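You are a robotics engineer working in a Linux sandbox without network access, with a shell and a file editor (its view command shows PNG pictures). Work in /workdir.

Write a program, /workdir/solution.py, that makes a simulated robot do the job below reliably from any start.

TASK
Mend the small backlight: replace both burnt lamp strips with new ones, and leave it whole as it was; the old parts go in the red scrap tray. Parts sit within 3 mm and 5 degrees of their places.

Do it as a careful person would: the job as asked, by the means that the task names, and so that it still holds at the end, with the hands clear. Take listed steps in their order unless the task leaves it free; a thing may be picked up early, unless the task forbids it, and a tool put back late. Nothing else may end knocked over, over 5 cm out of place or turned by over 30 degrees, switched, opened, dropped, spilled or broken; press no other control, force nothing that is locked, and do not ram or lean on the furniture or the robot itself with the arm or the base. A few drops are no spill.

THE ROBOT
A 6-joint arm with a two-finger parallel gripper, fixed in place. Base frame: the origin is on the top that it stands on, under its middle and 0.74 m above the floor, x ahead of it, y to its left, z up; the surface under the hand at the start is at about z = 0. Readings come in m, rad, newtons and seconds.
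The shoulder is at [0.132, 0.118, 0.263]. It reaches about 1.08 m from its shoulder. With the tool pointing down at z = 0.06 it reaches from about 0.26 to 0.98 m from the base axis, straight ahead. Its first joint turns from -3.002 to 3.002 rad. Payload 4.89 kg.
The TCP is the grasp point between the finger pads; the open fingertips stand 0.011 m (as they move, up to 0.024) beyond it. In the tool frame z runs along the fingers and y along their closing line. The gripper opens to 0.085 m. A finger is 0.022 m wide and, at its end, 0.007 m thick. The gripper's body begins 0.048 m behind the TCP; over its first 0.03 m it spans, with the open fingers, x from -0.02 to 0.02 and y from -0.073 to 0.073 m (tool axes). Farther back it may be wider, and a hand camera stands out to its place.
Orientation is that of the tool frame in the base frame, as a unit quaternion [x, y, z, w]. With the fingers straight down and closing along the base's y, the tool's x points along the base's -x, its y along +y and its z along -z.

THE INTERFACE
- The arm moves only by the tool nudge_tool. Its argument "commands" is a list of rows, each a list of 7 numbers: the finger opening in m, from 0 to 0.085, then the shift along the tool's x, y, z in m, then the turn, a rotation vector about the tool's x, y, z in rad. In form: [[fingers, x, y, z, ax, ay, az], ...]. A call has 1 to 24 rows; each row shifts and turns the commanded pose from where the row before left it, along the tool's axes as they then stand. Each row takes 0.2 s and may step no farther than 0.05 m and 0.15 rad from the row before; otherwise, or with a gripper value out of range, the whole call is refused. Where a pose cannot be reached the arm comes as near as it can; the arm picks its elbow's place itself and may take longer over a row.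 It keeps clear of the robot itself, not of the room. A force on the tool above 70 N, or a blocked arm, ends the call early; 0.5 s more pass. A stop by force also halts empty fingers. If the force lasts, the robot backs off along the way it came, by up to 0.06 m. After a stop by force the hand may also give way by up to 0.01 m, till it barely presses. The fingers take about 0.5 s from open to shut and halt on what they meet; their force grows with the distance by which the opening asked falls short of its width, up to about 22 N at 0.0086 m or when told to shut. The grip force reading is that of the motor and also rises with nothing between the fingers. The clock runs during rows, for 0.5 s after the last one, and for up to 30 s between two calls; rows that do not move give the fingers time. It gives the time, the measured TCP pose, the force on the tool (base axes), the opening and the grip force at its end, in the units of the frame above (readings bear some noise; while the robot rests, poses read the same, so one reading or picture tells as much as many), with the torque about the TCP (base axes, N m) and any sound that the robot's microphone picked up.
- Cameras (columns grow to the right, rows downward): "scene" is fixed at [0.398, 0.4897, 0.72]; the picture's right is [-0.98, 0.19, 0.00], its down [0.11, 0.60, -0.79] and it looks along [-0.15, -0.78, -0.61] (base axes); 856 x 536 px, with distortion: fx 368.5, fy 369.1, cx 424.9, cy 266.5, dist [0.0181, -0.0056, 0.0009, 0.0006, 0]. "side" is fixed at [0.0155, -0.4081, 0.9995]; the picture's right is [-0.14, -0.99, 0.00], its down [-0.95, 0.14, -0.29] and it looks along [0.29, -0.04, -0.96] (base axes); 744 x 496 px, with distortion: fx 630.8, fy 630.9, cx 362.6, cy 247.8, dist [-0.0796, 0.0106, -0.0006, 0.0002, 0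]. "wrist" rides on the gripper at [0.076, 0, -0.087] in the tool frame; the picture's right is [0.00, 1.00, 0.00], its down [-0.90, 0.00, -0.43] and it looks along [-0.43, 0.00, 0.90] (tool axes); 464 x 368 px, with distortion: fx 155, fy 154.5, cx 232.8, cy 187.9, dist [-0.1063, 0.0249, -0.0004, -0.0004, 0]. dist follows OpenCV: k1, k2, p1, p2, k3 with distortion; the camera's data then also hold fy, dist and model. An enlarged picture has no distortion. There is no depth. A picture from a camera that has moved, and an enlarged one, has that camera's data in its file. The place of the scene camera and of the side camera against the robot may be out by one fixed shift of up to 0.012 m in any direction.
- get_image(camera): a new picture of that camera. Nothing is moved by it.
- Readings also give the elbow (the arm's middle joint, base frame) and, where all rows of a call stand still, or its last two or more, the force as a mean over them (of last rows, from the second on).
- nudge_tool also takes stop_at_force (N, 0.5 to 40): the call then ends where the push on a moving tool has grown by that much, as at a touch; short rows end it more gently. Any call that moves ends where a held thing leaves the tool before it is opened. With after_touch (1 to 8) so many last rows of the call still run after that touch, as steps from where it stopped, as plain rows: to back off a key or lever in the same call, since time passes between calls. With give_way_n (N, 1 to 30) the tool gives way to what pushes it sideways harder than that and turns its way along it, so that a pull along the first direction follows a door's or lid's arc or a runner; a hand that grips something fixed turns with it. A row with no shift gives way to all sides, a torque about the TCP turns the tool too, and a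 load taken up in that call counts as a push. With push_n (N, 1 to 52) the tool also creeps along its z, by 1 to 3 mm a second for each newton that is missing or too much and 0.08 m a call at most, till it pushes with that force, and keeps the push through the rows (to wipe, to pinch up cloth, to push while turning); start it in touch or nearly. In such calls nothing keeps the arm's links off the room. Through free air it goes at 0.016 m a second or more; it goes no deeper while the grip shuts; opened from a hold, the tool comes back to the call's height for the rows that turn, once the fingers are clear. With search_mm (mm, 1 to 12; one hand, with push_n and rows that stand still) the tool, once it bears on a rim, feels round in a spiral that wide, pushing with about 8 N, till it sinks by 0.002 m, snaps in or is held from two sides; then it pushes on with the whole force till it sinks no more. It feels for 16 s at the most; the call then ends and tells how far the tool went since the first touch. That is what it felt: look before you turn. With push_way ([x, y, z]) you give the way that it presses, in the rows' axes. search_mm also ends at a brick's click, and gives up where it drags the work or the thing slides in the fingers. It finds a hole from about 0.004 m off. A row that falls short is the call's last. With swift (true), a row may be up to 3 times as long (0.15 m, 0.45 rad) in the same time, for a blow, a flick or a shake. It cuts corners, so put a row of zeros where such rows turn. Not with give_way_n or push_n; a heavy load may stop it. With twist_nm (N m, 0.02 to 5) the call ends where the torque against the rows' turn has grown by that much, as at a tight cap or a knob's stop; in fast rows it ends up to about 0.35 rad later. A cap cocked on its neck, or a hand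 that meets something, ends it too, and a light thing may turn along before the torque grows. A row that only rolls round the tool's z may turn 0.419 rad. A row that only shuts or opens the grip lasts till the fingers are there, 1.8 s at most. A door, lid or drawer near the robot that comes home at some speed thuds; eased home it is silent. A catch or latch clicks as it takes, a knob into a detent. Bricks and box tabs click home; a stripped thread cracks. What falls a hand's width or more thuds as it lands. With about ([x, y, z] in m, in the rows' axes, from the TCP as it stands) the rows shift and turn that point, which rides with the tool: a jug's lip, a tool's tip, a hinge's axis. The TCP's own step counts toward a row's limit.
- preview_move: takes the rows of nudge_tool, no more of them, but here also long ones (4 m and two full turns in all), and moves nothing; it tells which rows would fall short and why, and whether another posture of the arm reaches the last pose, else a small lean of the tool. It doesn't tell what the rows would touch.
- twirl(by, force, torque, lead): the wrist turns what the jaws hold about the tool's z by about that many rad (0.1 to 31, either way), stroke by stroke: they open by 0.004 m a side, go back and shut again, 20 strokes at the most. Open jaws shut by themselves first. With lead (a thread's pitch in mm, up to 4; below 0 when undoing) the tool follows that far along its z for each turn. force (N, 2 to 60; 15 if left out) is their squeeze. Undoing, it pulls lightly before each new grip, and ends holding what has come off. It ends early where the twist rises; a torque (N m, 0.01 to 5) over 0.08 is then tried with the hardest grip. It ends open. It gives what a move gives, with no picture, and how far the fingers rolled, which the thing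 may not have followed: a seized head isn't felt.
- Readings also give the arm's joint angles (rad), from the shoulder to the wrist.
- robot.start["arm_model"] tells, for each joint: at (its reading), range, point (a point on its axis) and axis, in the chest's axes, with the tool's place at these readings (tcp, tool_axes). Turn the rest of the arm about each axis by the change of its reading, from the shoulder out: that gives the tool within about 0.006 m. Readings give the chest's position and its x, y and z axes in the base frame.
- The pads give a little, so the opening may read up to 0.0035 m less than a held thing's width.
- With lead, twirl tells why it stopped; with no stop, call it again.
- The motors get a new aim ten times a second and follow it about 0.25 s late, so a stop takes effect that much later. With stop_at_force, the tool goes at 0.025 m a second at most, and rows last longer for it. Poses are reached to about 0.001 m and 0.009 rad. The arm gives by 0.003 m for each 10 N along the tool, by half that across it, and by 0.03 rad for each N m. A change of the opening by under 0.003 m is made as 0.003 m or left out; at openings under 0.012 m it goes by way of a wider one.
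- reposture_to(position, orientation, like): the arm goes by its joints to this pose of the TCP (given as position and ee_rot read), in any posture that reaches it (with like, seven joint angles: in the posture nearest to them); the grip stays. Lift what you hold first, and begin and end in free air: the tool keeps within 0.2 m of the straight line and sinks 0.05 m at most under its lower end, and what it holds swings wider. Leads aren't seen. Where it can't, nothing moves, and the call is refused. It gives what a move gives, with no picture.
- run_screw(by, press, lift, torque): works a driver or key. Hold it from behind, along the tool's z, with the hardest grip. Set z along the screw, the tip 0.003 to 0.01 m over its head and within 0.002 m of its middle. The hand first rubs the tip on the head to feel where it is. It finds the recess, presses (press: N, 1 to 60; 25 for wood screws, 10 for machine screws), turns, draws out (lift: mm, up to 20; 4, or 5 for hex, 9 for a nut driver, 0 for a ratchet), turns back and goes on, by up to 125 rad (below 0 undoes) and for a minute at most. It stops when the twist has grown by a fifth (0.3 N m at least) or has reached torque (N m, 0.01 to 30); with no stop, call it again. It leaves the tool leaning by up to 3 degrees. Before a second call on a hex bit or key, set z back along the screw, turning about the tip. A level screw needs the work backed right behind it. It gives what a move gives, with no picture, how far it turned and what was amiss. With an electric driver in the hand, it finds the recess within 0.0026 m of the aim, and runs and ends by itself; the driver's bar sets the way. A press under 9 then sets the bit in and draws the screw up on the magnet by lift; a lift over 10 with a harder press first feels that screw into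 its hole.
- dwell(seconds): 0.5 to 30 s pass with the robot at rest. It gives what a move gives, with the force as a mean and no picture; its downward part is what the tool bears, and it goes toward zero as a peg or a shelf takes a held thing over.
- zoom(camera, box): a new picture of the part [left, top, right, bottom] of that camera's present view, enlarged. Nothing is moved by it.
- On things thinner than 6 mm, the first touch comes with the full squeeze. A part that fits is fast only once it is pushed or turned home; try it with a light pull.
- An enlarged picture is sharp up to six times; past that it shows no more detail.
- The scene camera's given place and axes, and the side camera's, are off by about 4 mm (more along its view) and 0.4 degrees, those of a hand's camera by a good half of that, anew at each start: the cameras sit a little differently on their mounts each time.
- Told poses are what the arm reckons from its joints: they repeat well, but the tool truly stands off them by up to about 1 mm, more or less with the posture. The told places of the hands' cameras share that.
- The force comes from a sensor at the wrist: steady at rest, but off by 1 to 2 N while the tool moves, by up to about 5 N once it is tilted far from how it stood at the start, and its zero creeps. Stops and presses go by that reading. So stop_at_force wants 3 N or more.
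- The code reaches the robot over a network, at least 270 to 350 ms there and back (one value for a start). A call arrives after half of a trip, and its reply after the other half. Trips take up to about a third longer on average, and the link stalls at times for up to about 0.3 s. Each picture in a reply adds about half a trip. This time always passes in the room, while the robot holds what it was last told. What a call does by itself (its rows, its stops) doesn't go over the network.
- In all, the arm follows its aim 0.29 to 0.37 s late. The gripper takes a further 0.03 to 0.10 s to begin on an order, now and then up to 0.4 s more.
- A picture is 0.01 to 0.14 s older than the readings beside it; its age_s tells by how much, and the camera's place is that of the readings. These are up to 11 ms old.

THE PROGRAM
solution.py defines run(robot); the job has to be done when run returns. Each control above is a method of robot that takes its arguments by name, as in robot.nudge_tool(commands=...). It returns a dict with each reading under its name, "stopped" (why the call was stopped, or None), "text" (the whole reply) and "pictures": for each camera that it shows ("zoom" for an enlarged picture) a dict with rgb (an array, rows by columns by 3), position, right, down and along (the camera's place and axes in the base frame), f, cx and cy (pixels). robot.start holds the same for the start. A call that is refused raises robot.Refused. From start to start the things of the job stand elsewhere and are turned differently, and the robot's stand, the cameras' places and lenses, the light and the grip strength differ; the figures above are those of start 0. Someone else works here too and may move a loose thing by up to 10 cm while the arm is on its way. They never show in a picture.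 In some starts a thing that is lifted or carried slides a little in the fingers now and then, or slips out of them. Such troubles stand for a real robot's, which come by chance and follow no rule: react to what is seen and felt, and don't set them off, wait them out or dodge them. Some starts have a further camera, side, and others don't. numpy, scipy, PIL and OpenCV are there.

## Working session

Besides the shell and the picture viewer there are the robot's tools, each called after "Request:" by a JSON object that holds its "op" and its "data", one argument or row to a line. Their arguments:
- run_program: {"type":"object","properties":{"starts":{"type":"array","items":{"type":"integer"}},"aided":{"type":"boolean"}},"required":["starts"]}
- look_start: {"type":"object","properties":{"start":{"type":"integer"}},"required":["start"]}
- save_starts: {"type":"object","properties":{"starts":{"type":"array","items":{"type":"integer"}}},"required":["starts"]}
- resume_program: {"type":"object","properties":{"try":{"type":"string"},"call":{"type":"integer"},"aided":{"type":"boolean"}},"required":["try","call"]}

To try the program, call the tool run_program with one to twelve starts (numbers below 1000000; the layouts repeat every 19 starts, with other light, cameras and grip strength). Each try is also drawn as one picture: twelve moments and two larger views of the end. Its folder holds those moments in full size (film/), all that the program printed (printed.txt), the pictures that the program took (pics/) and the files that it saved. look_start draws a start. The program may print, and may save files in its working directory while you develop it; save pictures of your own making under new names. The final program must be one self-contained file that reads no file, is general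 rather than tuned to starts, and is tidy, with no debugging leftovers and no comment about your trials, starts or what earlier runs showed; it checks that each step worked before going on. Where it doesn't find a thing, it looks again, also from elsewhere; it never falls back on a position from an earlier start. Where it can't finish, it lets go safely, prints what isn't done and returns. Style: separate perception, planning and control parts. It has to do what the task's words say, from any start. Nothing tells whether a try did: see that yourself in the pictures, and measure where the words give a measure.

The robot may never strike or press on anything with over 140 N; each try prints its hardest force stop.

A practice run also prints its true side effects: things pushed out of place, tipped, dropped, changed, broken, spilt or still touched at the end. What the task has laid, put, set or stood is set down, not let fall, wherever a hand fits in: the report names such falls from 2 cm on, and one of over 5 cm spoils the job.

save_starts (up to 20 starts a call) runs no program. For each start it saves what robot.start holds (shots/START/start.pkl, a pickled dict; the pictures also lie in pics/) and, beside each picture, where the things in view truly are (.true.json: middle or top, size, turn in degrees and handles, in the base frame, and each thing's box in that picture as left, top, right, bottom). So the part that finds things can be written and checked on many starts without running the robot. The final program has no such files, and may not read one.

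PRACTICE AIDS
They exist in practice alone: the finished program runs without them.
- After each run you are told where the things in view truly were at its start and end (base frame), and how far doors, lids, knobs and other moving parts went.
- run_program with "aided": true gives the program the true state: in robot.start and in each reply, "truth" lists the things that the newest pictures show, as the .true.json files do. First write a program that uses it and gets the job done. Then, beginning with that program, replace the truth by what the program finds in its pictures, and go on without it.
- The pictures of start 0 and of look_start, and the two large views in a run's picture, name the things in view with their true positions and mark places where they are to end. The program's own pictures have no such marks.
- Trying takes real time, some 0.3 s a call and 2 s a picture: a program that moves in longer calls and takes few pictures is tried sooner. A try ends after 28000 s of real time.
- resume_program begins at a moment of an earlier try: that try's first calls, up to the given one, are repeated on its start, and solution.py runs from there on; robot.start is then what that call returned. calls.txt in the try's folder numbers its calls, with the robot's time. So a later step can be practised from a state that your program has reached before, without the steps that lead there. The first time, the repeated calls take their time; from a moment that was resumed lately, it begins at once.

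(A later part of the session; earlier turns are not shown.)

```bash
cd /workdir && cat src/a_geometry.py src/b_parts.py
```

```text
"""Mend the small backlight: swap both burnt lamp strips for new ones.

For each burnt strip the robot parks its spacer peg in the wooden block, lays
the strip in the scrap tray, plugs a new strip in and pushes the peg home again.

The file has six parts: geometry, the parts, perception, planning, control and
the job. Lengths are in metres unless a text says mm, angles are in radians and
poses are 4 x 4 matrices.
"""
import copy
import functools
import itertools
from dataclasses import dataclass, field

import cv2
import numpy as np
from scipy import linalg, ndimage
from scipy.spatial import ConvexHull
from scipy.spatial.transform import Rotation

# ======================================================================
# Geometry
# ======================================================================

MM = 0.001
DEG = np.pi / 180
X, Y, Z = np.eye(3)


class Trouble(Exception):
    """A step did not work out as it should."""


def first_of(results):
    """The first result that is not None, or None."""
    return next((result for result in results if result is not None), None)


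def unit(v):
    v = np.asarray(v, float)
    return v / np.maximum(np.linalg.norm(v, axis=-1, keepdims=True), 1e-12)


def turn(vector):
    return cv2.Rodrigues(np.asarray(vector, float))[0]


def rotvec(matrix):
    return Rotation.from_matrix(matrix[:3, :3]).as_rotvec()


def pose(position=(0, 0, 0), rotation=None):
    out = np.eye(4)
    out[:3, 3] = position
    if rotation is not None:
        out[:3, :3] = rotation
    return out


def offset(x=0.0, y=0.0, z=0.0):
    """A shift given in mm."""
    return pose(np.array([x, y, z]) * MM)


def spin(axis, angle):
    return pose(rotation=turn(np.asarray(axis, float) * angle))


def inverse(frame):
    return pose(-frame[:3, :3].T @ frame[:3, 3], frame[:3, :3].T)


def carry(frame, points):
    """Points given in a frame, as seen from outside that frame."""
    return np.asarray(points, float) @ frame[:3, :3].T + frame[:3, 3]


def shifted(frame, step):
    return pose(frame[:3, 3] + step, frame[:3, :3])


def nudged(frame, change):
    """The frame moved by three shifts and three turns along its own axes."""
    return frame @ pose(change[:3], turn(change[3:6]))


def departure(reference, frame):
    """The three shifts and three turns that take the reference to the frame."""
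    change = inverse(reference) @ frame
    return np.r_[change[:3, 3], rotvec(change)]


def gap(first, second):
    """Distance and angle between two poses."""
    return tuple(np.linalg.norm(departure(first, second).reshape(2, 3), axis=1))


def angle_between(a, b):
    return np.arccos(np.clip(unit(a) @ unit(b), -1, 1))


def swing(a, b):
    """Rotation vector of the shortest turn that takes direction a to b."""
    return unit(np.cross(a, b)) * angle_between(a, b)


def wrapped(angle):
    return (angle + np.pi) % (2 * np.pi) - np.pi


def heading(angle):
    return np.array([np.cos(angle), np.sin(angle), 0.0])


def frame_from(position, x_axis, z_axis):
    z = unit(z_axis)
    x = unit(x_axis - (x_axis @ z) * z)
    return pose(position, np.column_stack([x, np.cross(z, x), z]))


def yaw_of(frame):
    return np.arctan2(frame[1, 0], frame[0, 0])


def levelled(frame):
    """The frame set flat on the table."""
    return pose(frame[:3, 3] * [1, 1, 0]) @ spin(Z, yaw_of(frame))


def ring(centre, radius):
    """Points on a level circle."""
    return centre + radius * np.array([heading(angle) for angle in np.arange(12) * 30 * DEG])


def lattice(*axes):
    """All points with the given coordinates, one array axis for each of them."""
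    return np.stack(np.meshgrid(*axes, indexing="ij"), axis=-1).astype(float)


class Solid:
    """A convex body: its bounding planes and points spread along its edges."""

    def __init__(self, corners, colour=None, spacing=4 * MM):
        self.corners, self.colour, self.spacing = np.asarray(corners, float), colour, spacing
        hull = ConvexHull(self.corners)
        self.planes = np.unique(hull.equations.round(6), axis=0)
        edges = []
        for face, neighbours in enumerate(hull.neighbors if colour else []):
            for skip, other in enumerate(neighbours):
                normals = hull.equations[[face, other], :3]
                if other < face or normals[0] @ normals[1] > 0.9999:
                    continue
                a, b = self.corners[np.delete(hull.simplices[face], skip)]
                length = np.linalg.norm(b - a)
                count = int(np.ceil(length / spacing)) if length > 0.35 * MM else 0
                edges += [np.r_[a + (i + 0.5) / count * (b - a), unit(b - a), normals.ravel(), length / count]
                          for i in range(count)]
        self.edges = np.array(edges).reshape(-1, 13)

    def placed(self, frame):
        moved, rotation = copy.copy(self), frame[:3, :3]
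        normals = self.planes[:, :3] @ rotation.T
        directions = (self.edges[:, 3:12].reshape(-1, 3) @ rotation.T).reshape(-1, 9)
        moved.corners = carry(frame, self.corners)
        moved.planes = np.column_stack([normals, self.planes[:, 3] - normals @ frame[:3, 3]])
        moved.edges = np.hstack([carry(frame, self.edges[:, :3]), directions, self.edges[:, 12:]])
        return moved

    def crossing(self, origins, ends):
        """How far along each line from origin to end it enters the body; inf for a miss."""
        outside = origins @ self.planes[:, :3].T + self.planes[:, 3]
        rate = (ends - origins) @ self.planes[:, :3].T
        rate = np.where(np.abs(rate) < 1e-12, 1e-12, rate)
        enter = np.where(rate < 0, -outside / rate, -np.inf).max(axis=-1)
        leave = np.where(rate > 0, -outside / rate, np.inf).min(axis=-1)
        return np.where((enter < leave) & (leave > 0), enter, np.inf)

    def top(self, spots):
        """The height of the body's top over each spot on the ground; -inf beside it."""
        return 1 - self.crossing(spots + Z, spots)

    def clearance(self, points):
        """A lower bound on each point's distance from the body; below zero inside."""
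        return (points @ self.planes[:, :3].T + self.planes[:, 3]).max(axis=-1)

    def skin(self):
        """Points spread over the body's surface."""
        bounds = zip(self.corners.min(axis=0), self.corners.max(axis=0))
        points = lattice(*[np.linspace(a, b, int(np.ceil((b - a) / self.spacing)) + 1) for a, b in bounds])
        depth = -self.clearance(points)
        return np.vstack([self.corners, points[(depth > -0.1 * MM) & (depth < 0.7 * self.spacing)]])


def box(xs, ys, zs, colour=None, bevel=0.0, spacing=4):
    """A cuboid between the given bounds, its edges bevelled if asked; all in mm."""
    corners = lattice(xs, ys, zs).reshape(-1, 3)
    inward = np.sign(corners.mean(axis=0) - corners) * bevel
    return Solid(np.vstack([corners + inward * keep for keep in 1 - np.eye(3)]) * MM, colour, spacing * MM)


def lathed(x, rings, colour=None, sides=12, oval=1.0, spacing=2):
    """A round body about an upright axis at x; rings are (radius, height), all in mm."""
    angles = np.arange(sides) * 2 * np.pi / sides
    stretch = np.sqrt(2 * np.pi / sides / np.sin(2 * np.pi / sides))
    return Solid(np.array([[x + r * stretch * oval * np.cos(a), r * stretch * np.sin(a), z]
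                           for r, z in rings for a in angles]) * MM, colour, spacing * MM)


class Shape:
    """A thing's form and looks, as convex bodies; those without a colour only hide others."""

    def __init__(self, solids):
        self.solids = list(solids)
        self.edges = np.vstack([s.edges for s in solids])
        self.owner = np.concatenate([np.full(len(s.edges), i) for i, s in enumerate(solids)])
        self.colours = np.array([str(s.colour) for s in solids])
        self.corners = np.vstack([s.corners for s in solids])
        self.middles = np.array([s.corners.mean(axis=0) for s in solids])
        self.radii = np.array([np.linalg.norm(s.corners - m, axis=1).max() for s, m in zip(solids, self.middles)])

    def placed(self, frame):
        return [solid.placed(frame) for solid in self.solids]

    def skin(self):
        return np.vstack([solid.skin() for solid in self.solids])

    def crossings(self, eye, ends):
        """For each body and each line from the eye, how far along the line it enters."""
        towards = self.middles - eye
        misses = (towards ** 2).sum(axis=1)[:, None] - (towards @ unit(ends - eye).T) ** 2
        near = misses < self.radii[:, None] ** 2
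        depth = np.full(near.shape, np.inf)
        for index in np.flatnonzero(near.any(axis=1)):
            depth[index, near[index]] = self.solids[index].crossing(eye, ends[near[index]])
        return depth

    def outline(self, eye, in_sight):
        """Points of the visible outlines, with outward normals, lengths and owners."""
        points, tangents, first, second = (self.edges[:, i:i + 3] for i in range(0, 12, 3))
        rays = unit(points - eye)
        rim = np.flatnonzero(((first * rays).sum(axis=1) < 0) != ((second * rays).sum(axis=1) < 0))
        rim = rim[in_sight(points[rim])]
        points, owner = points[rim], self.owner[rim]
        normals = np.cross(tangents[rim], rays[rim])
        lengths = self.edges[rim, 12] * np.linalg.norm(normals, axis=1)
        normals = unit(normals) * np.sign((normals * (first + second)[rim]).sum(axis=1))[:, None]
        depth = self.crossings(eye, points + 0.4 * MM * normals)
        depth[owner, np.arange(len(owner))] = np.inf
        nearest, behind = depth.min(axis=0), self.colours[depth.argmin(axis=0)]
        hidden = (nearest - 1) * np.linalg.norm(points - eye, axis=1) < -1.2 * MM
        keep = ~hidden & (np.isinf(nearest) | (behind != self.colours[owner]))
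        return points[keep], normals[keep], lengths[keep], owner[keep]


# ======================================================================
# The parts
#
# The job board's frame has x along the row of strips towards the tray and y
# along the strips, away from the pegs. A strip's frame lies on top of its
# circuit board, with x towards its hole; a peg's lies at its shoulder.
# ======================================================================

PAD_TIP = 23.8 * MM
PAD_HALF_WIDTH = 11 * MM
FULLY_OPEN = 0.085
WRIST_LENGTH = 0.242
HOLE_X = 56
LENS_XS = (-79, -31, 31, 79)
SLOT_XS = (-150, -50, 50, 150)
PAN_FLOOR = 14
TRAY_FLOOR = 12
PIN_LENGTH = 8 * MM

STRIP_SEATS = [offset(x, 0, 23) @ spin(Z, -90 * DEG) for x in SLOT_XS]
PEG_SEATS = [seat @ offset(HOLE_X) for seat in STRIP_SEATS]
BLOCK_PLACE = offset(-300, -111)
BLOCK_HOLES = [offset(x, 0, 20) for x in (30, -30)]
TRAY_PLACE = offset(305)
SPARES_PLACE = offset(-330, 35, 15)


@functools.lru_cache(maxsize=None)
def finger_shape(opening_mm):
    """The two pads and their links, in the tool's frame."""
    half, tip = opening_mm / 2, PAD_TIP / MM - 13.2 * (opening_mm / 85) ** 2.7
    pads = [box((-11, 11), (s * half, s * (half + 7.5)), (tip - 38, tip), spacing=2.5) for s in (1, -1)]
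    links = [box((-x, x), (s * inner, s * outer), (tip - top, tip - bottom), spacing=6) for s in (1, -1)
             for x, inner, outer, bottom, top in [(9, half + 7, half + 16, 11, 40), (17, half + 6, half + 30, 30, 60)]]
    knuckles = [(20, 0.6 * half, half + 33, 44), (21, 0, 64 + 0.28 * half, 80), (21, 0, 64 + 0.28 * half, 112)]
    links += [Solid(np.vstack([lattice((-x, x), (s * inner, s * outer), [tip - back]).reshape(-1, 3)
                               for x, inner, outer, back in knuckles]) * MM, spacing=6 * MM) for s in (1, -1)]
    return Shape(pads + links)


PALM = Shape([box((-22, 22), (-45, 45), (-80, -46), spacing=8), box((-66, -30), (-24, 24), (-135, -72), spacing=8),
              lathed(0, [(48, -300), (48, -76)], spacing=12), box((58, 112), (-24, 24), (-125, -72), spacing=8)])


@dataclass(frozen=True, eq=False)
class Grip:
    """A way to hold a thing: the tool's pose in its frame; only a firm one can plug it in."""
    tool: np.ndarray
    width: float
    cost: float
    firm: bool

    @property
    def opening(self):
        return max(self.width + 8 * MM, 14 * MM)


def pinches(across, width, length, heights, firm=False, avoid=None):
    """Grips on two faces that lie width apart along the axis across; sizes in mm."""
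    along = np.cross(across, Z)
    face = lattice(np.linspace(-length / 2, length / 2, 9), np.linspace(*heights, 9)).reshape(-1, 2) * MM
    face = face[:, :1] * along + face[:, 1:] * Z
    sweep = box((-12, 12), (-width / 2 - 11, width / 2 + 11), (PAD_TIP / MM - 38, PAD_TIP / MM + 0.9))
    grips = []
    for angle, way in itertools.product(np.arange(-180, 180, 15) * DEG, (1, -1)):
        facing = turn(across * angle) @ frame_from(np.zeros(3), way * along, -Z)[:3, :3]
        for depth, side in itertools.product((0, 1.5, 3, 4.4, 6), (0, -3, 3, -6, 6)):
            tool = pose(face.mean(axis=0) + facing @ [side * MM, 0, depth * MM - PAD_TIP], facing)
            local = carry(inverse(tool), face)
            cover = np.mean((np.abs(local[:, 0]) < PAD_HALF_WIDTH) & (local[:, 2] < PAD_TIP))
            if cover > 0.3 and (avoid is None or sweep.clearance(carry(inverse(tool), avoid)).min() > 0):
                cost = 3 * max(0.75 - cover, 0) + 0.04 * abs(side) + 0.01 * depth
                grips.append(Grip(tool, width * MM, cost, firm and abs(angle) < 31 * DEG))
    return grips


def strip_grips():
    """By the connector's sides, by its ends, or by the blade under it."""
    board = lattice([0], np.linspace(-9, 9, 19), [-1.6, 0]).reshape(-1, 3) * MM
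    return (pinches(Y, 18, 22, (0, 12), firm=True) + pinches(X, 22, 18, (0, 12), avoid=board)
            + pinches(X, 3.2, 9.6, (-8, -2), avoid=board))


def strip_shape(burnt):
    solids = [box((-93, 93), (-9, 9), (-1.6, 0), "yellow" if burnt else "white"),
              box((-11, 11), (-9, 9), (0, 12), "yellow" if burnt else "white", bevel=0.6),
              box((-1.6, 1.6), (-4.8, 4.8), (-8, -1.6), "yellow", bevel=0.5, spacing=2),
              lathed(HOLE_X, [(2.8, -1.65), (2.8, 0.05)], "dark")]
    for x in LENS_XS:
        charred = burnt and x != LENS_XS[1]
        solids += [lathed(x, [(7.5, 0), (7.5, 2.6), (5.2, 5.2)], None if charred else "white"),
                   lathed(x, [(8.3, 0), (8.3, 0.2)], "dark", oval=1.6) if charred
                   else lathed(x, [(1.6, 5.2), (1.6, 5.4)], "yellow", sides=8)]
    return Shape(solids)


def pan_shape():
    solids = [box((-210, 210), (-120, 120), (8, PAN_FLOOR)), box((-180, 180), (-9, 9), (14.5, 15), "green", spacing=6)]
    for s in (1, -1):
        solids += [box((s * 207, s * 215), (-125, 125), (8, 26)), box((-215, 215), (s * 117, s * 125), (8, 26))]
    for x in SLOT_XS:
        solids += [box((x - 11, x + 11), (-11, 11), (PAN_FLOOR, 21.4), "black", spacing=2),
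                   lathed(0, [(2.7, 21.4), (2.7, 21.5)], "dark").placed(offset(x, -HOLE_X))]
        for s in (1, -1):
            solids += [box((x - 7, x + 7), (s * 11, s * 91), (PAN_FLOOR, 21.4)),
                       box((x + s * 10, x + s * 14), (76, 88), (PAN_FLOOR, 27))]
    return Shape(solids)


def tray_shape():
    walls = [box((s * 52, s * 57.5), (-122.5, 122.5), (8, 33), "red") for s in (1, -1)]
    walls += [box((-57.5, 57.5), (s * 117, s * 122.5), (8, 33), "red") for s in (1, -1)]
    return Shape([box((-57.5, 57.5), (-122.5, 122.5), (8, TRAY_FLOOR), "red")] + walls)


def block_shape():
    holes = [lathed(0, [(3, 0), (3, 0.1)], "black").placed(hole) for hole in BLOCK_HOLES]
    return Shape([box((-55, 55), (-15, 15), (8, 20), "yellow")] + holes)


@dataclass(frozen=True, eq=False)
class Kind:
    """A sort of thing: the colour that gives it away, ways to hold it, turns that leave it the same."""
    name: str
    shape: Shape
    cue: str = None
    grips: list = field(default_factory=list)
    twins: tuple = (np.eye(4),)
    looks: list = None


NEW_STRIP = Kind("new strip", strip_shape(burnt=False), "white", strip_grips())
BURNT_STRIP = Kind("burnt strip", strip_shape(burnt=True), "yellow", NEW_STRIP.grips)
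PEG = Kind("peg", Shape([lathed(0, [(6.45, 0), (6.45, 12.5)], "blue", sides=16),
                         lathed(0, [(4, 12.5), (1.1, 22)], "blue"),
                         lathed(0, [(1.4, -8), (2.3, -7), (2.3, 0)], "blue")]),
           "blue", pinches(Y, 13, 1, (0, 12.5), firm=True), tuple(spin(Z, k * 15 * DEG) for k in range(24)))

# The fixtures also have rough looks from above: bodies with red, green and blue, the lowest first.
SLATE = (58, 58, 62)
PAN = Kind("backlight", pan_shape(), looks=(
    [(box((-220, 220), (-130, 130), (0, 8)), (48, 47, 48)), (box((-207, 207), (-117, 117), (0, 8)), (120, 122, 118)),
     (box((-180, 180), (-9, 9), (0, 8)), (30, 85, 55))]
    + [(NEW_STRIP.shape.solids[0].placed(seat), (170, 155, 125)) for seat in STRIP_SEATS]
    + [(PEG.shape.solids[0].placed(seat), (25, 70, 140)) for seat in PEG_SEATS]))
TRAY = Kind("scrap tray", tray_shape(), looks=[(box((-66, 66), (-131, 131), (0, 8)), SLATE),
                                               (tray_shape().solids[0], (140, 30, 28))])
BLOCK = Kind("peg block", block_shape(), looks=[(box((-60, 65), (-22, 30), (0, 8)), SLATE),
                                                (block_shape().solids[0], (185, 140, 90))])

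JOB_BOARD = box((-360, 370), (-135, 135), (0, 8))
RAILS = [box((x - 6, x + 6), ys, (8, 18)) for x in (-270, -330) for ys in ((-65, 22), (27.5, 115))]
BOARD_LOOKS = ([(JOB_BOARD, SLATE)] + PAN.looks + [(rail, (150, 130, 100)) for rail in RAILS]
               + [(solid.placed(place), rgb) for kind, place in ((TRAY, TRAY_PLACE), (BLOCK, BLOCK_PLACE))
                  for solid, rgb in kind.looks[1:]])
LEAFLET_AND_WALLS = [Solid(np.array([[x, y, z] for x in (-300, 340) for y, z in
                                     ((150, 0), (300, 280), (450, 280), (450, 0))]) * MM),
                     box((-900, 700), (395, 450), (0, 900)), box((600, 700), (-700, 450), (0, 900))]
ROBOT_STAND = box((-155, 155), (-220, 155), (0, 104))
```

```bash
cd /workdir && cat src/c_see.py
```

```text
# ======================================================================
# Perception
# ======================================================================

COLOURS = {
    "white": lambda r, g, b: np.minimum(np.minimum(r, g), b),
    "dark": lambda r, g, b: -g,
    "black": lambda r, g, b: -(r + g) / 2,
    "yellow": lambda r, g, b: g - b,
    "blue": lambda r, g, b: b - (3 * r + g) / 4,
    "red": lambda r, g, b: r - (g + b) / 2,
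    "green": lambda r, g, b: g - (3 * r + b) / 4,
}
EDGE_TRUST = 0.15


def levels(rgb):
    """Red, green and blue on a scale that the light's strength only shifts."""
    return np.moveaxis(np.log(np.asarray(rgb, np.float32) + 30), -1, 0)


class View:
    """One picture and the camera that took it; a hand's camera also knows what blocks its sight."""

    def __init__(self, picture):
        self.levels = levels(cv2.GaussianBlur(np.asarray(picture["rgb"], np.float32), (0, 0), 0.7))
        axes = np.column_stack([picture["right"], picture["down"], picture["along"]])
        self.frame = pose(picture["position"], Rotation.from_matrix(axes).as_matrix())
        self.focal = np.array([picture["f"], picture.get("fy", picture["f"])])
        self.centre = np.array([picture["cx"], picture["cy"]])
        self.lens = np.asarray(picture.get("dist", np.zeros(5)))
        self.size = np.array(self.levels.shape[:0:-1])
        self.told, self.blinds, self.maps = self.frame, None, {}

    def project(self, points):
        """Pixels of points in the base frame; far outside for those out of sight."""
        local = carry(inverse(self.frame), points)
        flat = local[..., :2] / np.maximum(local[..., 2:], 1e-3)
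        square = np.minimum((flat ** 2).sum(axis=-1, keepdims=True), 4.0)
        return flat * (1 + self.lens[0] * square + self.lens[1] * square ** 2) * self.focal + self.centre

    def at_height(self, point, height):
        """Where the line of sight through a point meets another height."""
        eye = self.frame[:3, 3]
        return eye + (point - eye) * (height - eye[2]) / (point[2] - eye[2])

    def sees(self, points, border=3):
        """Which points lie in the picture and clear of the hand, which hides things and mirrors them."""
        pixels = self.project(points)
        seen = np.all((pixels > border) & (pixels < self.size - 1 - border), axis=-1)
        if self.blinds:
            seen[seen] = np.isinf(self.blinds.crossings(self.frame[:3, 3], points[seen]).min(axis=0))
        return seen

    def sample(self, colour, points):
        """How strongly the picture has a colour at points of the base frame."""
        if colour not in self.maps:
            self.maps[colour] = COLOURS[colour](*self.levels)
        pixels = self.project(points)
        return ndimage.map_coordinates(self.maps[colour], [pixels[..., 1], pixels[..., 0]], order=1, mode="nearest")


class Overhead:
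    """A view redrawn as seen from straight above a square on a level plane."""

    def __init__(self, view, centre, reach, step):
        self.view, self.centre, self.step = view, centre, step
        self.count = int(reach / step)
        steps = np.arange(-self.count, self.count + 1) * step
        self.points = centre + lattice(steps, steps, [0])[:, :, 0]
        self.seen = view.sees(self.points)

    def layer(self, colour):
        return self.view.sample(colour, self.points)

    def turned(self, image, angle):
        """The image with its first axis along the given heading."""
        matrix = cv2.getRotationMatrix2D((self.count, self.count), -angle / DEG, 1)
        return cv2.warpAffine(image.astype(np.float32), matrix, image.shape[:2])

    def frame_at(self, cell, angle):
        """The pose of a cell in an image that was turned by the angle."""
        return pose(self.centre) @ spin(Z, angle) @ pose(np.r_[np.asarray(cell) - self.count, 0] * self.step)


def match_looks(looks, view, centre, reach, angles, step):
    """Score and pose of the best match for a fixture's rough looks within reach of a point."""
    colours, weights = ("dark", "red", "yellow"), np.float32([1, 1.5, 1.5])
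    low, high = looks[0][0].corners.min(axis=0), looks[0][0].corners.max(axis=0)
    spots = lattice(*[np.arange(low[i], high[i], step) for i in (0, 1)], [0])[:, :, 0]
    rgb = np.zeros(spots.shape)
    for solid, shade in looks:
        rgb[solid.top(spots) > 0] = shade
    pattern = cv2.GaussianBlur(np.dstack([COLOURS[c](*levels(rgb)) for c in colours]) * weights, (0, 0), 0.9)
    above = Overhead(view, np.r_[centre[:2], 18 * MM], reach + np.linalg.norm(high - low) / 2, step)
    if not above.seen.any():
        return 0.0, None
    image = np.dstack([above.layer(c) for c in colours]) * weights
    image = cv2.GaussianBlur((image - image[above.seen].mean(axis=0)) * above.seen[..., None], (0, 0), 0.7)
    image += np.random.default_rng(0).normal(0, 0.03, image.shape)
    best = (0.0, None)
    for angle in angles:
        scores = cv2.matchTemplate(above.turned(image, angle), pattern, cv2.TM_CCOEFF_NORMED)
        cell = np.unravel_index(scores.argmax(), scores.shape)
        if best[0] < scores[cell] < 1:
            best = (scores[cell], above.frame_at(cell, angle) @ pose([-low[0], -low[1], -18 * MM]))
    return best


@dataclass
class Edges:
    """Where a picture shows a shape's outline, against where it was expected."""
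    points: np.ndarray
    normals: np.ndarray
    lengths: np.ndarray
    owner: np.ndarray
    offsets: np.ndarray
    strength: np.ndarray
    pixel: np.ndarray

    def weights(self, reach):
        noise = np.hypot(0.5 * self.pixel, 0.1 * MM)
        return (np.clip(self.strength / 0.08 - 0.4, 0, 1) * self.lengths / (4 * MM) / noise ** 2
                / (1 + (self.offsets / np.maximum(0.3 * reach, noise)) ** 2) ** 2)

    def matched(self):
        return (self.strength > 0.04) & (np.abs(self.offsets) < np.maximum(1.4 * self.pixel, 0.6 * MM))


def find_edges(shape, frame, view, reach):
    """Search across the expected outline for the step in colour that belongs to it."""
    eye = carry(inverse(frame), view.frame[:3, 3])
    points, normals, lengths, owner = shape.outline(eye, lambda local: view.sees(carry(frame, local)))
    pixel = carry(inverse(view.frame) @ frame, points)[:, 2] / view.focal[0]
    stride = np.maximum(0.6 * pixel, reach / 12)
    steps = np.arange(-14, 15)
    lines = carry(frame, points[:, None] + (stride[:, None] * steps)[..., None] * normals[:, None])
    values = np.zeros(lines.shape[:2])
    for colour in set(shape.colours[owner]):
        chosen = shape.colours[owner] == colour
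        values[chosen] = view.sample(colour, lines[chosen])
    drop = (values[:, :-4] + values[:, 1:-3] - values[:, 3:-1] - values[:, 4:]) / 2
    spread = np.maximum(0.6 * reach, 1.5 * pixel) / stride
    peak = np.zeros(drop.shape, bool)
    peak[:, 1:-1] = (drop[:, 1:-1] >= drop[:, :-2]) & (drop[:, 1:-1] > drop[:, 2:])
    merit = np.where(peak, np.sqrt(np.maximum(drop, 0)), 0) * np.exp(-0.5 * (steps[2:-2] / spread[:, None]) ** 2)
    rows, best = np.arange(len(points)), np.clip(merit.argmax(axis=1), 1, drop.shape[1] - 2)
    before, top, after = (drop[rows, best + i] for i in (-1, 0, 1))
    fraction = np.clip(0.5 * (after - before) / np.maximum(2 * top - before - after, 1e-6), -0.5, 0.5)
    return Edges(points, normals, lengths, owner, (steps[2:-2][best] + fraction) * stride,
                 np.where(merit[rows, best] > 0.005, top, 0), pixel)


def levers(points, normals):
    """How a small shift and turn of a frame moves its points along their normals."""
    return np.hstack([normals, np.cross(points, normals)])


def doubt(shifts, turns, axes=np.eye(3)):
    """The weight of a guess that may be out by these shifts (mm) and turns (degrees) along the axes."""
    both = np.kron(np.eye(2), axes[:3, :3])
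    return both @ np.diag(1 / np.square(np.r_[np.multiply(shifts, MM), np.multiply(turns, DEG)])) @ both.T


def fit_shape(shape, guess, views, prior, reaches=(4, 3, 2, 1.5, 1, 0.7, 0.7)):
    """The pose near a guess at which a shape's outline meets the pictures' edges.

    reaches are the search widths of the rounds, in mm.
    """
    frame = guess
    for reach in np.array(reaches) * MM:
        normal, right = prior.copy(), -prior @ departure(guess, frame)
        for view in views:
            edges = find_edges(shape, frame, view, reach)
            rows = levers(edges.points, edges.normals)
            weighted = rows.T * edges.weights(reach) * EDGE_TRUST
            normal += weighted @ rows
            right += weighted @ edges.offsets
        frame = nudged(frame, np.linalg.solve(normal, right))
    return frame


def likeness(shape, frame, views):
    """From 0 to 1: how much of the outline the pictures bear out, small marks counting as much as long edges."""
    whole, matched = np.zeros((2, len(shape.solids)))
    for edges in (find_edges(shape, frame, view, 0.7 * MM) for view in views):
        np.add.at(whole, edges.owner, edges.lengths)
        np.add.at(matched, edges.owner, edges.lengths * edges.matched())
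    weights = np.sqrt(np.minimum(whole, 30 * MM * len(views)))
    return weights @ (matched / np.maximum(whole, 1e-9)) / (weights.sum() + np.sqrt(0.2 * MM))


def best_fit(shape, guesses, views, prior, reaches=(7, 5, 3, 2)):
    """Likeness and pose of the guess that fits best."""
    rough = [fit_shape(shape, guess, views, prior, reaches) for guess in guesses]
    rough.sort(key=lambda frame: -likeness(shape, frame, views))
    fine = [fit_shape(shape, frame, views, prior, (2, 1.5, 1, 0.7, 0.7)) for frame in rough[:6]]
    return max(((likeness(shape, frame, views), frame) for frame in fine), key=lambda pair: pair[0])


def calibrate(shape, guess, views):
    """The backlight's pose, and how far the hand's camera sits from its told place.

    Each view is first fitted by itself, so that none of them can hold the others at a wrong place.
    """
    frame, slip = guess, np.zeros(6)
    prior = linalg.block_diag(doubt((50, 50, 0.4), (0.1, 0.1, 5)), doubt((3, 3, 3), (0.3, 0.3, 0.3)))
    alone = doubt((8, 8, 4), (0.5, 0.5, 1))
    fits = [fit_shape(shape, guess, [view], alone, (9, 7, 7, 5, 4, 3, 2, 1.5, 1)) for view in views]
    for reach in np.array([1, 2, 1.5, 1, 0.7, 0.7]) * MM:
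        normal, right = prior.copy(), -prior @ np.r_[departure(guess, frame), slip]
        for view, fit in zip(views, fits):
            edges, seen = find_edges(shape, fit, view, reach), inverse(view.frame) @ fit
            rows = np.hstack([levers(edges.points, edges.normals),
                              -levers(carry(seen, edges.points), edges.normals @ seen[:3, :3].T)])
            weighted = rows.T * edges.weights(reach) * EDGE_TRUST / 5
            normal += weighted @ rows
            right += weighted @ (edges.offsets + rows[:, :6] @ departure(frame, fit))
        change = np.linalg.solve(normal, right)
        frame, slip = nudged(frame, change[:6]), slip + change[6:]
        fits = [frame] * len(views)
        for view in views:
            view.frame = nudged(view.told, slip)
    return frame, slip


def scorch(seat, view):
    """How much browner and darker than the backlight's floor the strip in a seat looks."""
    connector = carry(seat, lattice([-5, 0, 5], [-4, 0, 4], [12]).reshape(-1, 3) * MM)
    floor = carry(seat, lattice([-40, 40], [-35, -25, 25, 35], [-9]).reshape(-1, 3) * MM)
    return np.median(view.sample("white", floor)) - np.median(view.sample("white", connector))


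def bar_spots(above, cue):
    """Poses of strip-like bars in an overhead image, the clearest first."""
    layer, length = above.layer(cue), round(186 * MM / above.step)
    angles, scores = np.arange(0, 180, 3) * DEG, []
    for angle in angles:
        image = ndimage.uniform_filter(above.turned(layer, angle), (3, 1))
        ridge = np.zeros(image.shape, np.float32)
        for core, beside in ((3, 4), (7, 7)):
            flanks = np.maximum(np.roll(image, beside, axis=1), np.roll(image, -beside, axis=1))
            ridge = np.maximum(ridge, ndimage.uniform_filter(image, (1, core)) - flanks)
        ridge = np.sqrt(ridge) * (above.turned(ndimage.minimum_filter(above.seen, 5), angle) > 0.9)
        scores.append(ndimage.uniform_filter(ridge, (length, 3)))
    spots = []
    for angle, score in zip(angles, scores):
        peaks = (score == ndimage.maximum_filter(score, (41, 9))) & (score > 0.25)
        spots += [(score[tuple(cell)], above.frame_at(cell, angle)) for cell in np.argwhere(peaks)]
    kept = []
    for _, spot in sorted(spots, key=lambda pair: -pair[0]):
        if not any(same_bar(spot, other) for other in kept):
            kept.append(spot)
    return kept


def same_bar(first, second):
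    along, across, _ = carry(inverse(second), first[:3, 3])
    return abs(along) < 0.1 and abs(across) < 0.012 and abs(first[:3, 0] @ second[:3, 0]) > np.cos(14 * DEG)


def blob_spots(above, cue):
    """Poses of peg-sized patches of a colour in an overhead image, the nearest first."""
    layer = above.layer(cue)
    labels, count = ndimage.label((layer > np.median(layer[above.seen]) + 0.3) & above.seen)
    patches = [above.points[labels == index + 1] for index in range(count)]
    middles = [patch.mean(axis=0) for patch in patches if 50 < len(patch) * (above.step / MM) ** 2 < 900]
    return [pose(middle) for middle in sorted(middles, key=lambda middle: np.linalg.norm(middle - above.centre))]


def sightings(kind, view, centre, reach):
    """Where a picture may show things of a kind, taken to lie at the centre's height."""
    above = Overhead(view, centre, reach, 2 * MM)
    if not above.seen.any():
        return []
    return (blob_spots if kind is PEG else bar_spots)(above, kind.cue)


def attitudes(kind, view, spot):
    """The ways that a thing might lie or stand where a picture shows it."""
    if kind is PEG:
        ways = [np.eye(4)] + [spin(Z, angle) @ spin(Y, 90 * DEG) for angle in np.arange(0, 360, 30) * DEG]
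        ways = [way @ offset(z=-7) for way in ways]
    else:
        ways = [spin(Z, flip) @ offset(along) @ spin(X, roll) for flip in (0, np.pi) for along in (-5, 5)
                for roll in np.arange(0, 360, 45) * DEG]
    return [pose(view.at_height(spot[:3, 3], height * MM), spot[:3, :3]) @ way
            for height in (9, 19, 29) for way in ways]
```

```bash
cd /workdir && cat src/d_plan.py
```

```text
# ======================================================================
# Planning
# ======================================================================

TRAVEL_HEIGHT = 57 * MM
TRAVEL_GAP = 11 * MM
PAD_GAP = 1.0 * MM
FREE_RADIUS = 0.38


class Thing:
    """A thing in the room; its place is given in the frame of whatever holds it."""

    def __init__(self, kind, place, holder=None):
        self.kind, self.place, self.holder = kind, place, holder
        self.lost = False

    @property
    def frame(self):
        return self.holder.frame @ self.place if self.holder else self.place

    @property
    def marks(self):
        return carry(self.frame, self.kind.shape.corners)

    def put(self, frame, holder=None):
        self.holder, self.place = holder, inverse(holder.frame) @ frame if holder else frame


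@dataclass(eq=False)
class Target:
    """Where a thing should go: places in a fixture's frame, and how it gets in there."""
    fixture: Thing
    places: list
    costs: list = None
    depth: float = 0.0
    snaps: bool = False


def resting(shape, frame, floor_mm):
    """The frame raised or lowered till the shape stands on a floor."""
    return shifted(frame, Z * (floor_mm * MM - carry(frame, shape.corners)[:, 2].min()))


class Terrain:
    """The heights of everything on the table, as a map in the job board's frame."""
    LOW, HIGH, STEP = np.array([-0.9, -0.7]), np.array([0.7, 0.45]), 1.25 * MM

    def __init__(self, board):
        self.to_map = inverse(board)
        self.heights = np.zeros(np.ceil((self.HIGH - self.LOW) / self.STEP).astype(int), np.float32)

    def cells(self, points):
        cells = ((points[:, :2] - self.LOW) / self.STEP).round().astype(int)
        return np.clip(cells, 0, np.array(self.heights.shape) - 1)

    def plus(self, solids):
        """A copy with further bodies on it, each made a cell wider all round."""
        grown = copy.copy(self)
        grown.heights = self.heights.copy()
        for solid in (solid.placed(self.to_map) for solid in solids):
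            cells = self.cells(solid.corners)
            low, high = np.maximum(cells.min(axis=0) - 1, 0), np.minimum(cells.max(axis=0) + 2, self.heights.shape)
            spots = lattice(*[self.LOW[i] + np.arange(low[i], high[i]) * self.STEP for i in (0, 1)], [0])[:, :, 0]
            patch = grown.heights[low[0]:high[0], low[1]:high[1]]
            patch[:] = np.maximum(patch, ndimage.maximum_filter(solid.top(spots), 3))
        return grown

    def clearance(self, points):
        """The least height of the points over what lies under them."""
        local = carry(self.to_map, points)
        return (local[:, 2] - self.heights[tuple(self.cells(local).T)]).min()


class Scene:
    """What the robot knows of the job board and the things on it."""

    def __init__(self, board):
        self.pan, self.parts = Thing(PAN, board), []
        self.settle()

    def settle(self):
        """Lay the rest of the job board out round the backlight."""
        self.board = board = levelled(self.pan.frame)
        self.tray, self.block = Thing(TRAY, board @ TRAY_PLACE), Thing(BLOCK, board @ BLOCK_PLACE)
        furniture = [solid.placed(board) for solid in [JOB_BOARD] + RAILS + LEAFLET_AND_WALLS]
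        self.ground = Terrain(board).plus(furniture + [ROBOT_STAND])

    def add(self, kind, place, holder=None):
        self.parts.append(Thing(kind, place, holder))
        return self.parts[-1]

    def terrain(self, without=None):
        things = [self.pan, self.tray, self.block] + [part for part in self.parts if part is not without]
        return self.ground.plus([solid for thing in things for solid in thing.kind.shape.placed(thing.frame)])

    def assembly(self, fixture):
        """A fixture's shape with all that is plugged into it."""
        held = [solid for part in self.parts if part.holder is fixture for solid in part.kind.shape.placed(part.place)]
        return Shape(fixture.kind.shape.solids + held)

    def socket(self, slot):
        return Target(self.pan, [STRIP_SEATS[slot]], depth=PIN_LENGTH, snaps=True)

    def peg_hole(self, slot):
        return Target(self.pan, [PEG_SEATS[slot] @ twin for twin in PEG.twins], depth=PIN_LENGTH, snaps=True)

    def parking(self):
        return Target(self.block, [hole @ twin for hole in BLOCK_HOLES for twin in PEG.twins], depth=PIN_LENGTH)

    def scrap(self):
        """Lanes in the tray, staggered so that one strip's connector leaves the fingers room at the next."""
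        lanes = [(side * x, side * y, cost) for side in (1, -1)
                 for x, y, cost in ((18, 13, 0), (18, -13, 0.3), (23, 13, 0.6), (23, -13, 0.9), (10, 13, 1), (0, -13, 2))]
        ways = list(itertools.product(lanes, (-90, 90), (0, -45, 45, -90, 90, 180)))
        places = [resting(BURNT_STRIP.shape, offset(x, y) @ spin(Z, yaw * DEG) @ spin(X, roll * DEG), TRAY_FLOOR)
                  for (x, y, _), yaw, roll in ways]
        return Target(self.tray, places, [cost + abs(roll) / 45 for (_, _, cost), _, roll in ways])

    def in_tray(self, part):
        corners = np.abs(carry(inverse(self.tray.frame), part.marks))
        return bool(np.all(corners.max(axis=0) < np.array([55, 120, 40]) * MM))

    def bench(self, kind):
        """Places between the backlight's strips for taking a part afresh.

        A strip's cost goes by how it ends up when let go at a roll: upright, aslant, on its side or on its head.
        """
        if kind is PEG:
            yaws, rolls = np.arange(0, 360, 30), {0: 2, 90: 0}
        else:
            yaws, rolls = (-90, 90), {0: 0, 8: 0.7, 15: 1.5, 57: 10, 90: 20, 105: 21, 120: 23, 180: 40}
        ways = list(itertools.product((-100, 0, 100), yaws, rolls, (1, -1)))
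        places = [resting(kind.shape, offset(x) @ spin(Z, yaw * DEG) @ spin(X, side * roll * DEG), PAN_FLOOR + 1)
                  for x, yaw, roll, side in ways]
        return Target(self.pan, places, [rolls[roll] for _, _, roll, _ in ways])

    def stops(self, kind):
        """Where a part may be left for a while, the best first."""
        return [self.parking(), self.bench(kind)] if kind is PEG else [self.bench(kind)]


class Kinematics:
    """The arm's joints, for foreseeing its posture along a way."""

    def __init__(self, start):
        model = start["arm_model"]
        chest = pose(start["chest position"], np.array(start["chest axes"]).T)
        self.used = [i for i, axis in enumerate(model["axis"]) if any(axis)]
        self.rest = np.array(model["at"])[self.used]
        self.limits = np.array(model["range"])[self.used] + [0.04, -0.04]
        self.points = carry(chest, np.array(model["point"])[self.used])
        self.axes = unit(np.array(model["axis"])[self.used] @ chest[:3, :3].T)
        self.tool = chest @ pose(model["tcp"], Rotation.from_matrix(np.array(model["tool_axes"]).T).as_matrix())
        self.pivot = self.points[0] * [1, 1, 0]

    def forward(self, joints):
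        """The tool's pose, and a point and the direction of each joint's axis."""
        frame, points, axes = np.eye(4), [], []
        for point, axis, angle in zip(self.points, self.axes, joints - self.rest):
            points.append(carry(frame, point))
            axes.append(frame[:3, :3] @ axis)
            rotation = turn(axis * angle)
            frame = frame @ pose(point - rotation @ point, rotation)
        return frame @ self.tool, np.array(points), np.array(axes)

    def solve(self, goal, joints):
        """Joints near the given ones, within their limits, that put the tool at the goal; or None."""
        for _ in range(30):
            tool, points, axes = self.forward(joints)
            error = np.r_[goal[:3, 3] - tool[:3, 3], cv2.Rodrigues(goal[:3, :3] @ tool[:3, :3].T)[0].ravel()]
            if np.abs(error).max() < 3e-4:
                return joints if np.all((self.limits[:, 0] < joints) & (joints < self.limits[:, 1])) else None
            jacobian = np.vstack([np.cross(axes, tool[:3, 3] - points).T, axes.T])
            step = np.linalg.solve(jacobian.T @ jacobian + 1e-5 * np.eye(len(joints)), jacobian.T @ error)
            joints = joints + step * min(1.0, 0.4 / np.abs(step).max())
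        return None

    def underside(self, joints):
        """Points round the forearm and the wrist."""
        points = self.forward(joints)[1][2:]
        centres = np.linspace(points[:-1], points[1:], 4).reshape(-1, 1, 3)
        around = unit(lattice([-1, 0, 1], [-1, 0, 1], [-1, 0]).reshape(-1, 3))
        return (centres + 0.068 * around).reshape(-1, 3)


def straight(start, goal, step=0.025, turn_step=0.12):
    """Poses along a straight line, the start left out."""
    distance, angle = gap(start, goal)
    count = max(1, int(np.ceil(distance / step)), int(np.ceil(angle / turn_step)))
    change = departure(start, goal)
    return [nudged(start, change * t) for t in np.arange(1, count + 1) / count]


def sweep(start, goal, pivot, extra_turn, step=0.03, turn_step=0.125):
    """Poses on an arc round a pivot, or on a line without one; the hand may roll the long way round."""
    lean = swing(start[:3, 2], goal[:3, 2])
    rest = (turn(lean) @ start[:3, :3]).T @ goal[:3, :3]
    roll = np.arctan2(rest[1, 0], rest[0, 0]) + extra_turn
    centre = start[:3, 3] if pivot is None else pivot
    ends = np.array([start[:3, 3], goal[:3, 3]]) - centre
    radius, bearing = np.hypot(ends[:, 0], ends[:, 1]), np.arctan2(ends[:, 1], ends[:, 0])
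    round_by = 0.0 if pivot is None else wrapped(bearing[1] - bearing[0])
    length = np.linalg.norm([radius.max() * round_by, radius[1] - radius[0], ends[1, 2] - ends[0, 2]])
    count = max(1, int(np.ceil(length / step)), int(np.ceil(np.hypot(roll, np.linalg.norm(lean)) / turn_step)))
    return [pose(centre + heading(bearing[1] - (1 - t) * round_by) * np.interp(t, [0, 1], radius)
                 + Z * np.interp(t, [0, 1], ends[:, 2]),
                 turn(t * lean) @ start[:3, :3] @ turn(t * roll * Z))
            for t in np.arange(1, count + 1) / count]


def way_out(tool):
    """The most upright direction in which the pads slide off what is between them."""
    return unit(Z - tool[2, 1] * tool[:3, 1])


def hand_points(opening, load=None):
    """Points over the hand and what it holds, in the tool's frame."""
    points = [finger_shape(round(opening / MM)).skin, PALM.skin]
    return np.vstack(points + ([carry(load.place, load.kind.shape.skin)] if load else []))


def turn_angles(tools, reference):
    """The angle by which each of many poses is turned against one."""
    trace = np.einsum("...ij,ij->...", tools[..., :3, :3], reference[:3, :3])
    return np.arccos(np.clip((trace - 1) / 2, -1, 1))


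class Choices:
    """Tool poses with their costs; those that turn out not to work are struck off."""

    def __init__(self, tools, costs):
        self.tools, self.costs, self.passed = tools, costs, set()

    def passes(self, index, test, widely=False):
        """Test one pose; if it fails widely, the poses much like it go with it."""
        if (index, widely) in self.passed or test(index, self.tools[index]):
            self.passed.add((index, widely))
            return True
        if widely:
            near = np.linalg.norm(self.tools[..., :3, 3] - self.tools[index][:3, 3], axis=-1) < 0.015
            self.costs[near & (turn_angles(self.tools, self.tools[index]) < 10 * DEG)] = np.inf
        self.costs[index] = np.inf
        return False


class Planner:
    """Chooses grips, places, viewpoints and ways; it asks the arm what it can reach but never moves it."""

    def __init__(self, scene, arm):
        self.scene, self.arm = scene, arm

    def strain(self, tools):
        """How awkward each of many tool poses is; inf for those out of the question."""
        wrist = tools[..., :3, 3] - WRIST_LENGTH * tools[..., :3, 2] - self.arm.kinematics.pivot
        radius, lean = np.hypot(wrist[..., 0], wrist[..., 1]), np.arccos(np.clip(-tools[..., 2, 2], -1, 1))
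        towards_leaflet = tools[..., :3, 0] @ self.scene.board[:3, 1]
        cost = (lean / (30 * DEG)) ** 2 + (np.maximum(0.34 - radius, 0) / 0.04) ** 2 + 0.3 * (1 + towards_leaflet)
        return np.where((lean < 67 * DEG) & (radius > 0.27), cost, np.inf)

    def grip_strain(self, tools):
        slant = np.abs(tools[..., 2, 1])
        return np.where(slant < 0.55, self.strain(tools) + (slant / 0.3) ** 2, np.inf)

    @staticmethod
    def shortfall(tool, body, terrain):
        """How much higher the tool would have to be for travelling."""
        points = carry(tool, body)
        return max(0.0, TRAVEL_GAP - terrain.clearance(points), TRAVEL_HEIGHT - points[:, 2].min())

    def hover(self, tool, body, terrain, direction=Z):
        """The pose from which the tool comes down to its work."""
        return shifted(tool, direction * max(self.shortfall(tool, body, terrain) / direction[2], 20 * MM))

    def radial(self, tool):
        return (tool[:3, 3] - self.arm.kinematics.pivot) * [1, 1, 0]

    def outside(self, tool):
        """The pose moved away from the robot's base till the hand has room to turn."""
        radial = self.radial(tool)
        return shifted(tool, unit(radial) * max(FREE_RADIUS - np.linalg.norm(radial), 0))

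    def way(self, goal, body, terrain, beyond=()):
        """The shortest clear way to a pose from which the arm can also go on to those beyond; or None."""
        start, ways = self.arm.frame, []
        first, last = (shifted(end, Z * self.shortfall(end, body, terrain)) for end in (start, goal))
        out, back = self.outside(first), self.outside(last)
        for extra_turn in (0, -2 * np.pi, 2 * np.pi):
            round_base = straight(first, out) + sweep(out, back, self.arm.kinematics.pivot, extra_turn) + straight(back, last)
            for middle in ([first] + sweep(first, last, None, extra_turn), [first] + round_base):
                lift = max(self.shortfall(tool, body[::3], terrain) for tool in middle)
                middle = [shifted(tool, Z * lift) for tool in middle]
                rise, fall = (straight(a, b) + [b] if gap(a, b)[0] > 4 * MM else [b]
                              for a, b in ((start, middle[0]), (middle[-1], goal)))
                if lift < 0.25:
                    ways.append(rise + middle[1:] + fall)
        for way in sorted(ways, key=len):
            if self.arm_clear([*way, *beyond], terrain) and self.arm.can_follow(way, beyond):
                return way
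        return None

    def arm_clear(self, way, terrain):
        joints = self.arm.joints
        for tool in way:
            joints = self.arm.kinematics.solve(tool, joints)
            if joints is None or terrain.clearance(self.arm.kinematics.underside(joints)) < 0:
                return False
        return True

    def way_down(self, tool, body, terrain, direction=Z, margin=0.0):
        """The way to the hover pose over a work pose, if the arm gets there, deeper and a margin nearer its base."""
        hover, deeper = self.hover(tool, body, terrain, direction), shifted(tool, -4 * MM * direction)
        inward = -margin * unit(self.radial(tool))
        return self.way(hover, body, terrain, [deeper, shifted(deeper, inward), shifted(hover, inward)])

    @staticmethod
    def hand_fits(tool, grip, terrain, least):
        return all(terrain.clearance(carry(tool, hand_points(opening))) > least for opening in (grip.opening, grip.width))

    @staticmethod
    def load_fits(kind, frame, target, terrain):
        return terrain.clearance(carry(frame, kind.shape.skin)) + target.depth > -1.5 * MM

    def destinations(self, kind, target, holds, terrain):
        """Choices of the tool's pose at a target, one row for each place and a column for each hold."""
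        frames = target.fixture.frame @ np.array(target.places)
        costs = np.where([self.load_fits(kind, frame, target, terrain) for frame in frames], target.costs or 0.0, np.inf)
        tools = frames[:, None] @ holds
        return Choices(tools, self.grip_strain(tools) + costs[:, None])

    def transfer(self, thing, target, gap_needed, margin):
        """The grip and the tool's pose with which a thing is best taken for a target; or None."""
        terrain = self.scene.terrain(without=thing)
        grips = [grip for grip in thing.kind.grips if grip.firm or not target.snaps]
        holds, grip_costs = np.array([grip.tool for grip in grips]), np.array([grip.cost for grip in grips])
        takes = (thing.frame @ np.array(thing.kind.twins))[:, None] @ holds
        ends = [Choices(takes, self.grip_strain(takes)), self.destinations(thing.kind, target, holds, terrain)]

        def fits(index, tool):
            return self.hand_fits(tool, grips[index[1]], terrain, gap_needed)

        def reached(index, tool):
            grip = grips[index[1]]
            body = hand_points(grip.opening, Thing(thing.kind, inverse(grip.tool)))
            return self.way_down(tool, body, terrain, margin=margin) is not None

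        while True:
            totals = grip_costs + sum(end.costs.min(axis=0) for end in ends)
            column = totals.argmin()
            if np.isinf(totals[column]):
                return None
            best = [(end, (end.costs[:, column].argmin(), column)) for end in ends]
            if (all(end.passes(index, fits) for end, index in best)
                    and all(end.passes(index, reached, widely=True) for end, index in best)):
                return grips[column], takes[best[0][1]]

    def placement(self, thing, grip, target, gap_needed, margin):
        """For a thing in the hand: its best place at a target and the way to over there; or None."""
        terrain, body = self.scene.terrain(without=thing), hand_points(grip.width, thing)
        choices = self.destinations(thing.kind, target, inverse(thing.place)[None], terrain)
        costs = (choices.costs + 0.25 * turn_angles(choices.tools, self.arm.frame))[:, 0]
        for index in np.argsort(costs)[:np.isfinite(costs).sum()]:
            tool = choices.tools[index, 0]
            way = self.hand_fits(tool, grip, terrain, gap_needed) and self.way_down(tool, body, terrain, margin=margin)
            if way:
                return target.places[index], way
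        return None

    def viewpoint(self, marks, eye, mount, facing=None):
        """The way to a pose that has the hand's camera at the eye and the marks in sight; or None."""
        leans = [np.zeros(3)] + [lean * heading(bearing) for lean in np.array([15, 30, 45]) * DEG
                                 for bearing in np.arange(8) * 45 * DEG]
        rotations = np.array([turn(lean) @ frame_from(eye, heading(yaw), -Z)[:3, :3]
                              for lean in leans for yaw in np.arange(24) * 15 * DEG])
        tools = np.array([pose(eye - rotation @ mount[:3, 3], rotation) for rotation in rotations])
        rays = (marks - eye) @ rotations
        ahead = np.arctan2(-rays[..., 0], rays[..., 2])
        aside = np.arctan2(np.abs(rays[..., 1]), np.hypot(rays[..., 0], rays[..., 2]))
        hidden = ((ahead < -21 * DEG) | (ahead > 30 * DEG) | (aside > 48 * DEG)).mean(axis=1)
        turning = 0.3 * turn_angles(tools, self.arm.frame) if facing is None else 3 * turn_angles(tools, facing) ** 2
        choices = Choices(tools, np.where(hidden < 0.6, self.strain(tools) + 8 * hidden + turning, np.inf))
        terrain, body, ways = self.scene.terrain(), hand_points(FULLY_OPEN), []

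        def reached(_, tool):
            ways.append(self.way(tool, body, terrain))
            return ways[-1] is not None

        for _ in range(60):
            index = choices.costs.argmin()
            if (np.isfinite(choices.costs[index])
                    and choices.passes(index, lambda _, tool: self.shortfall(tool, body, terrain) == 0)
                    and choices.passes(index, reached, widely=True)):
                return ways[-1]
        return None
```

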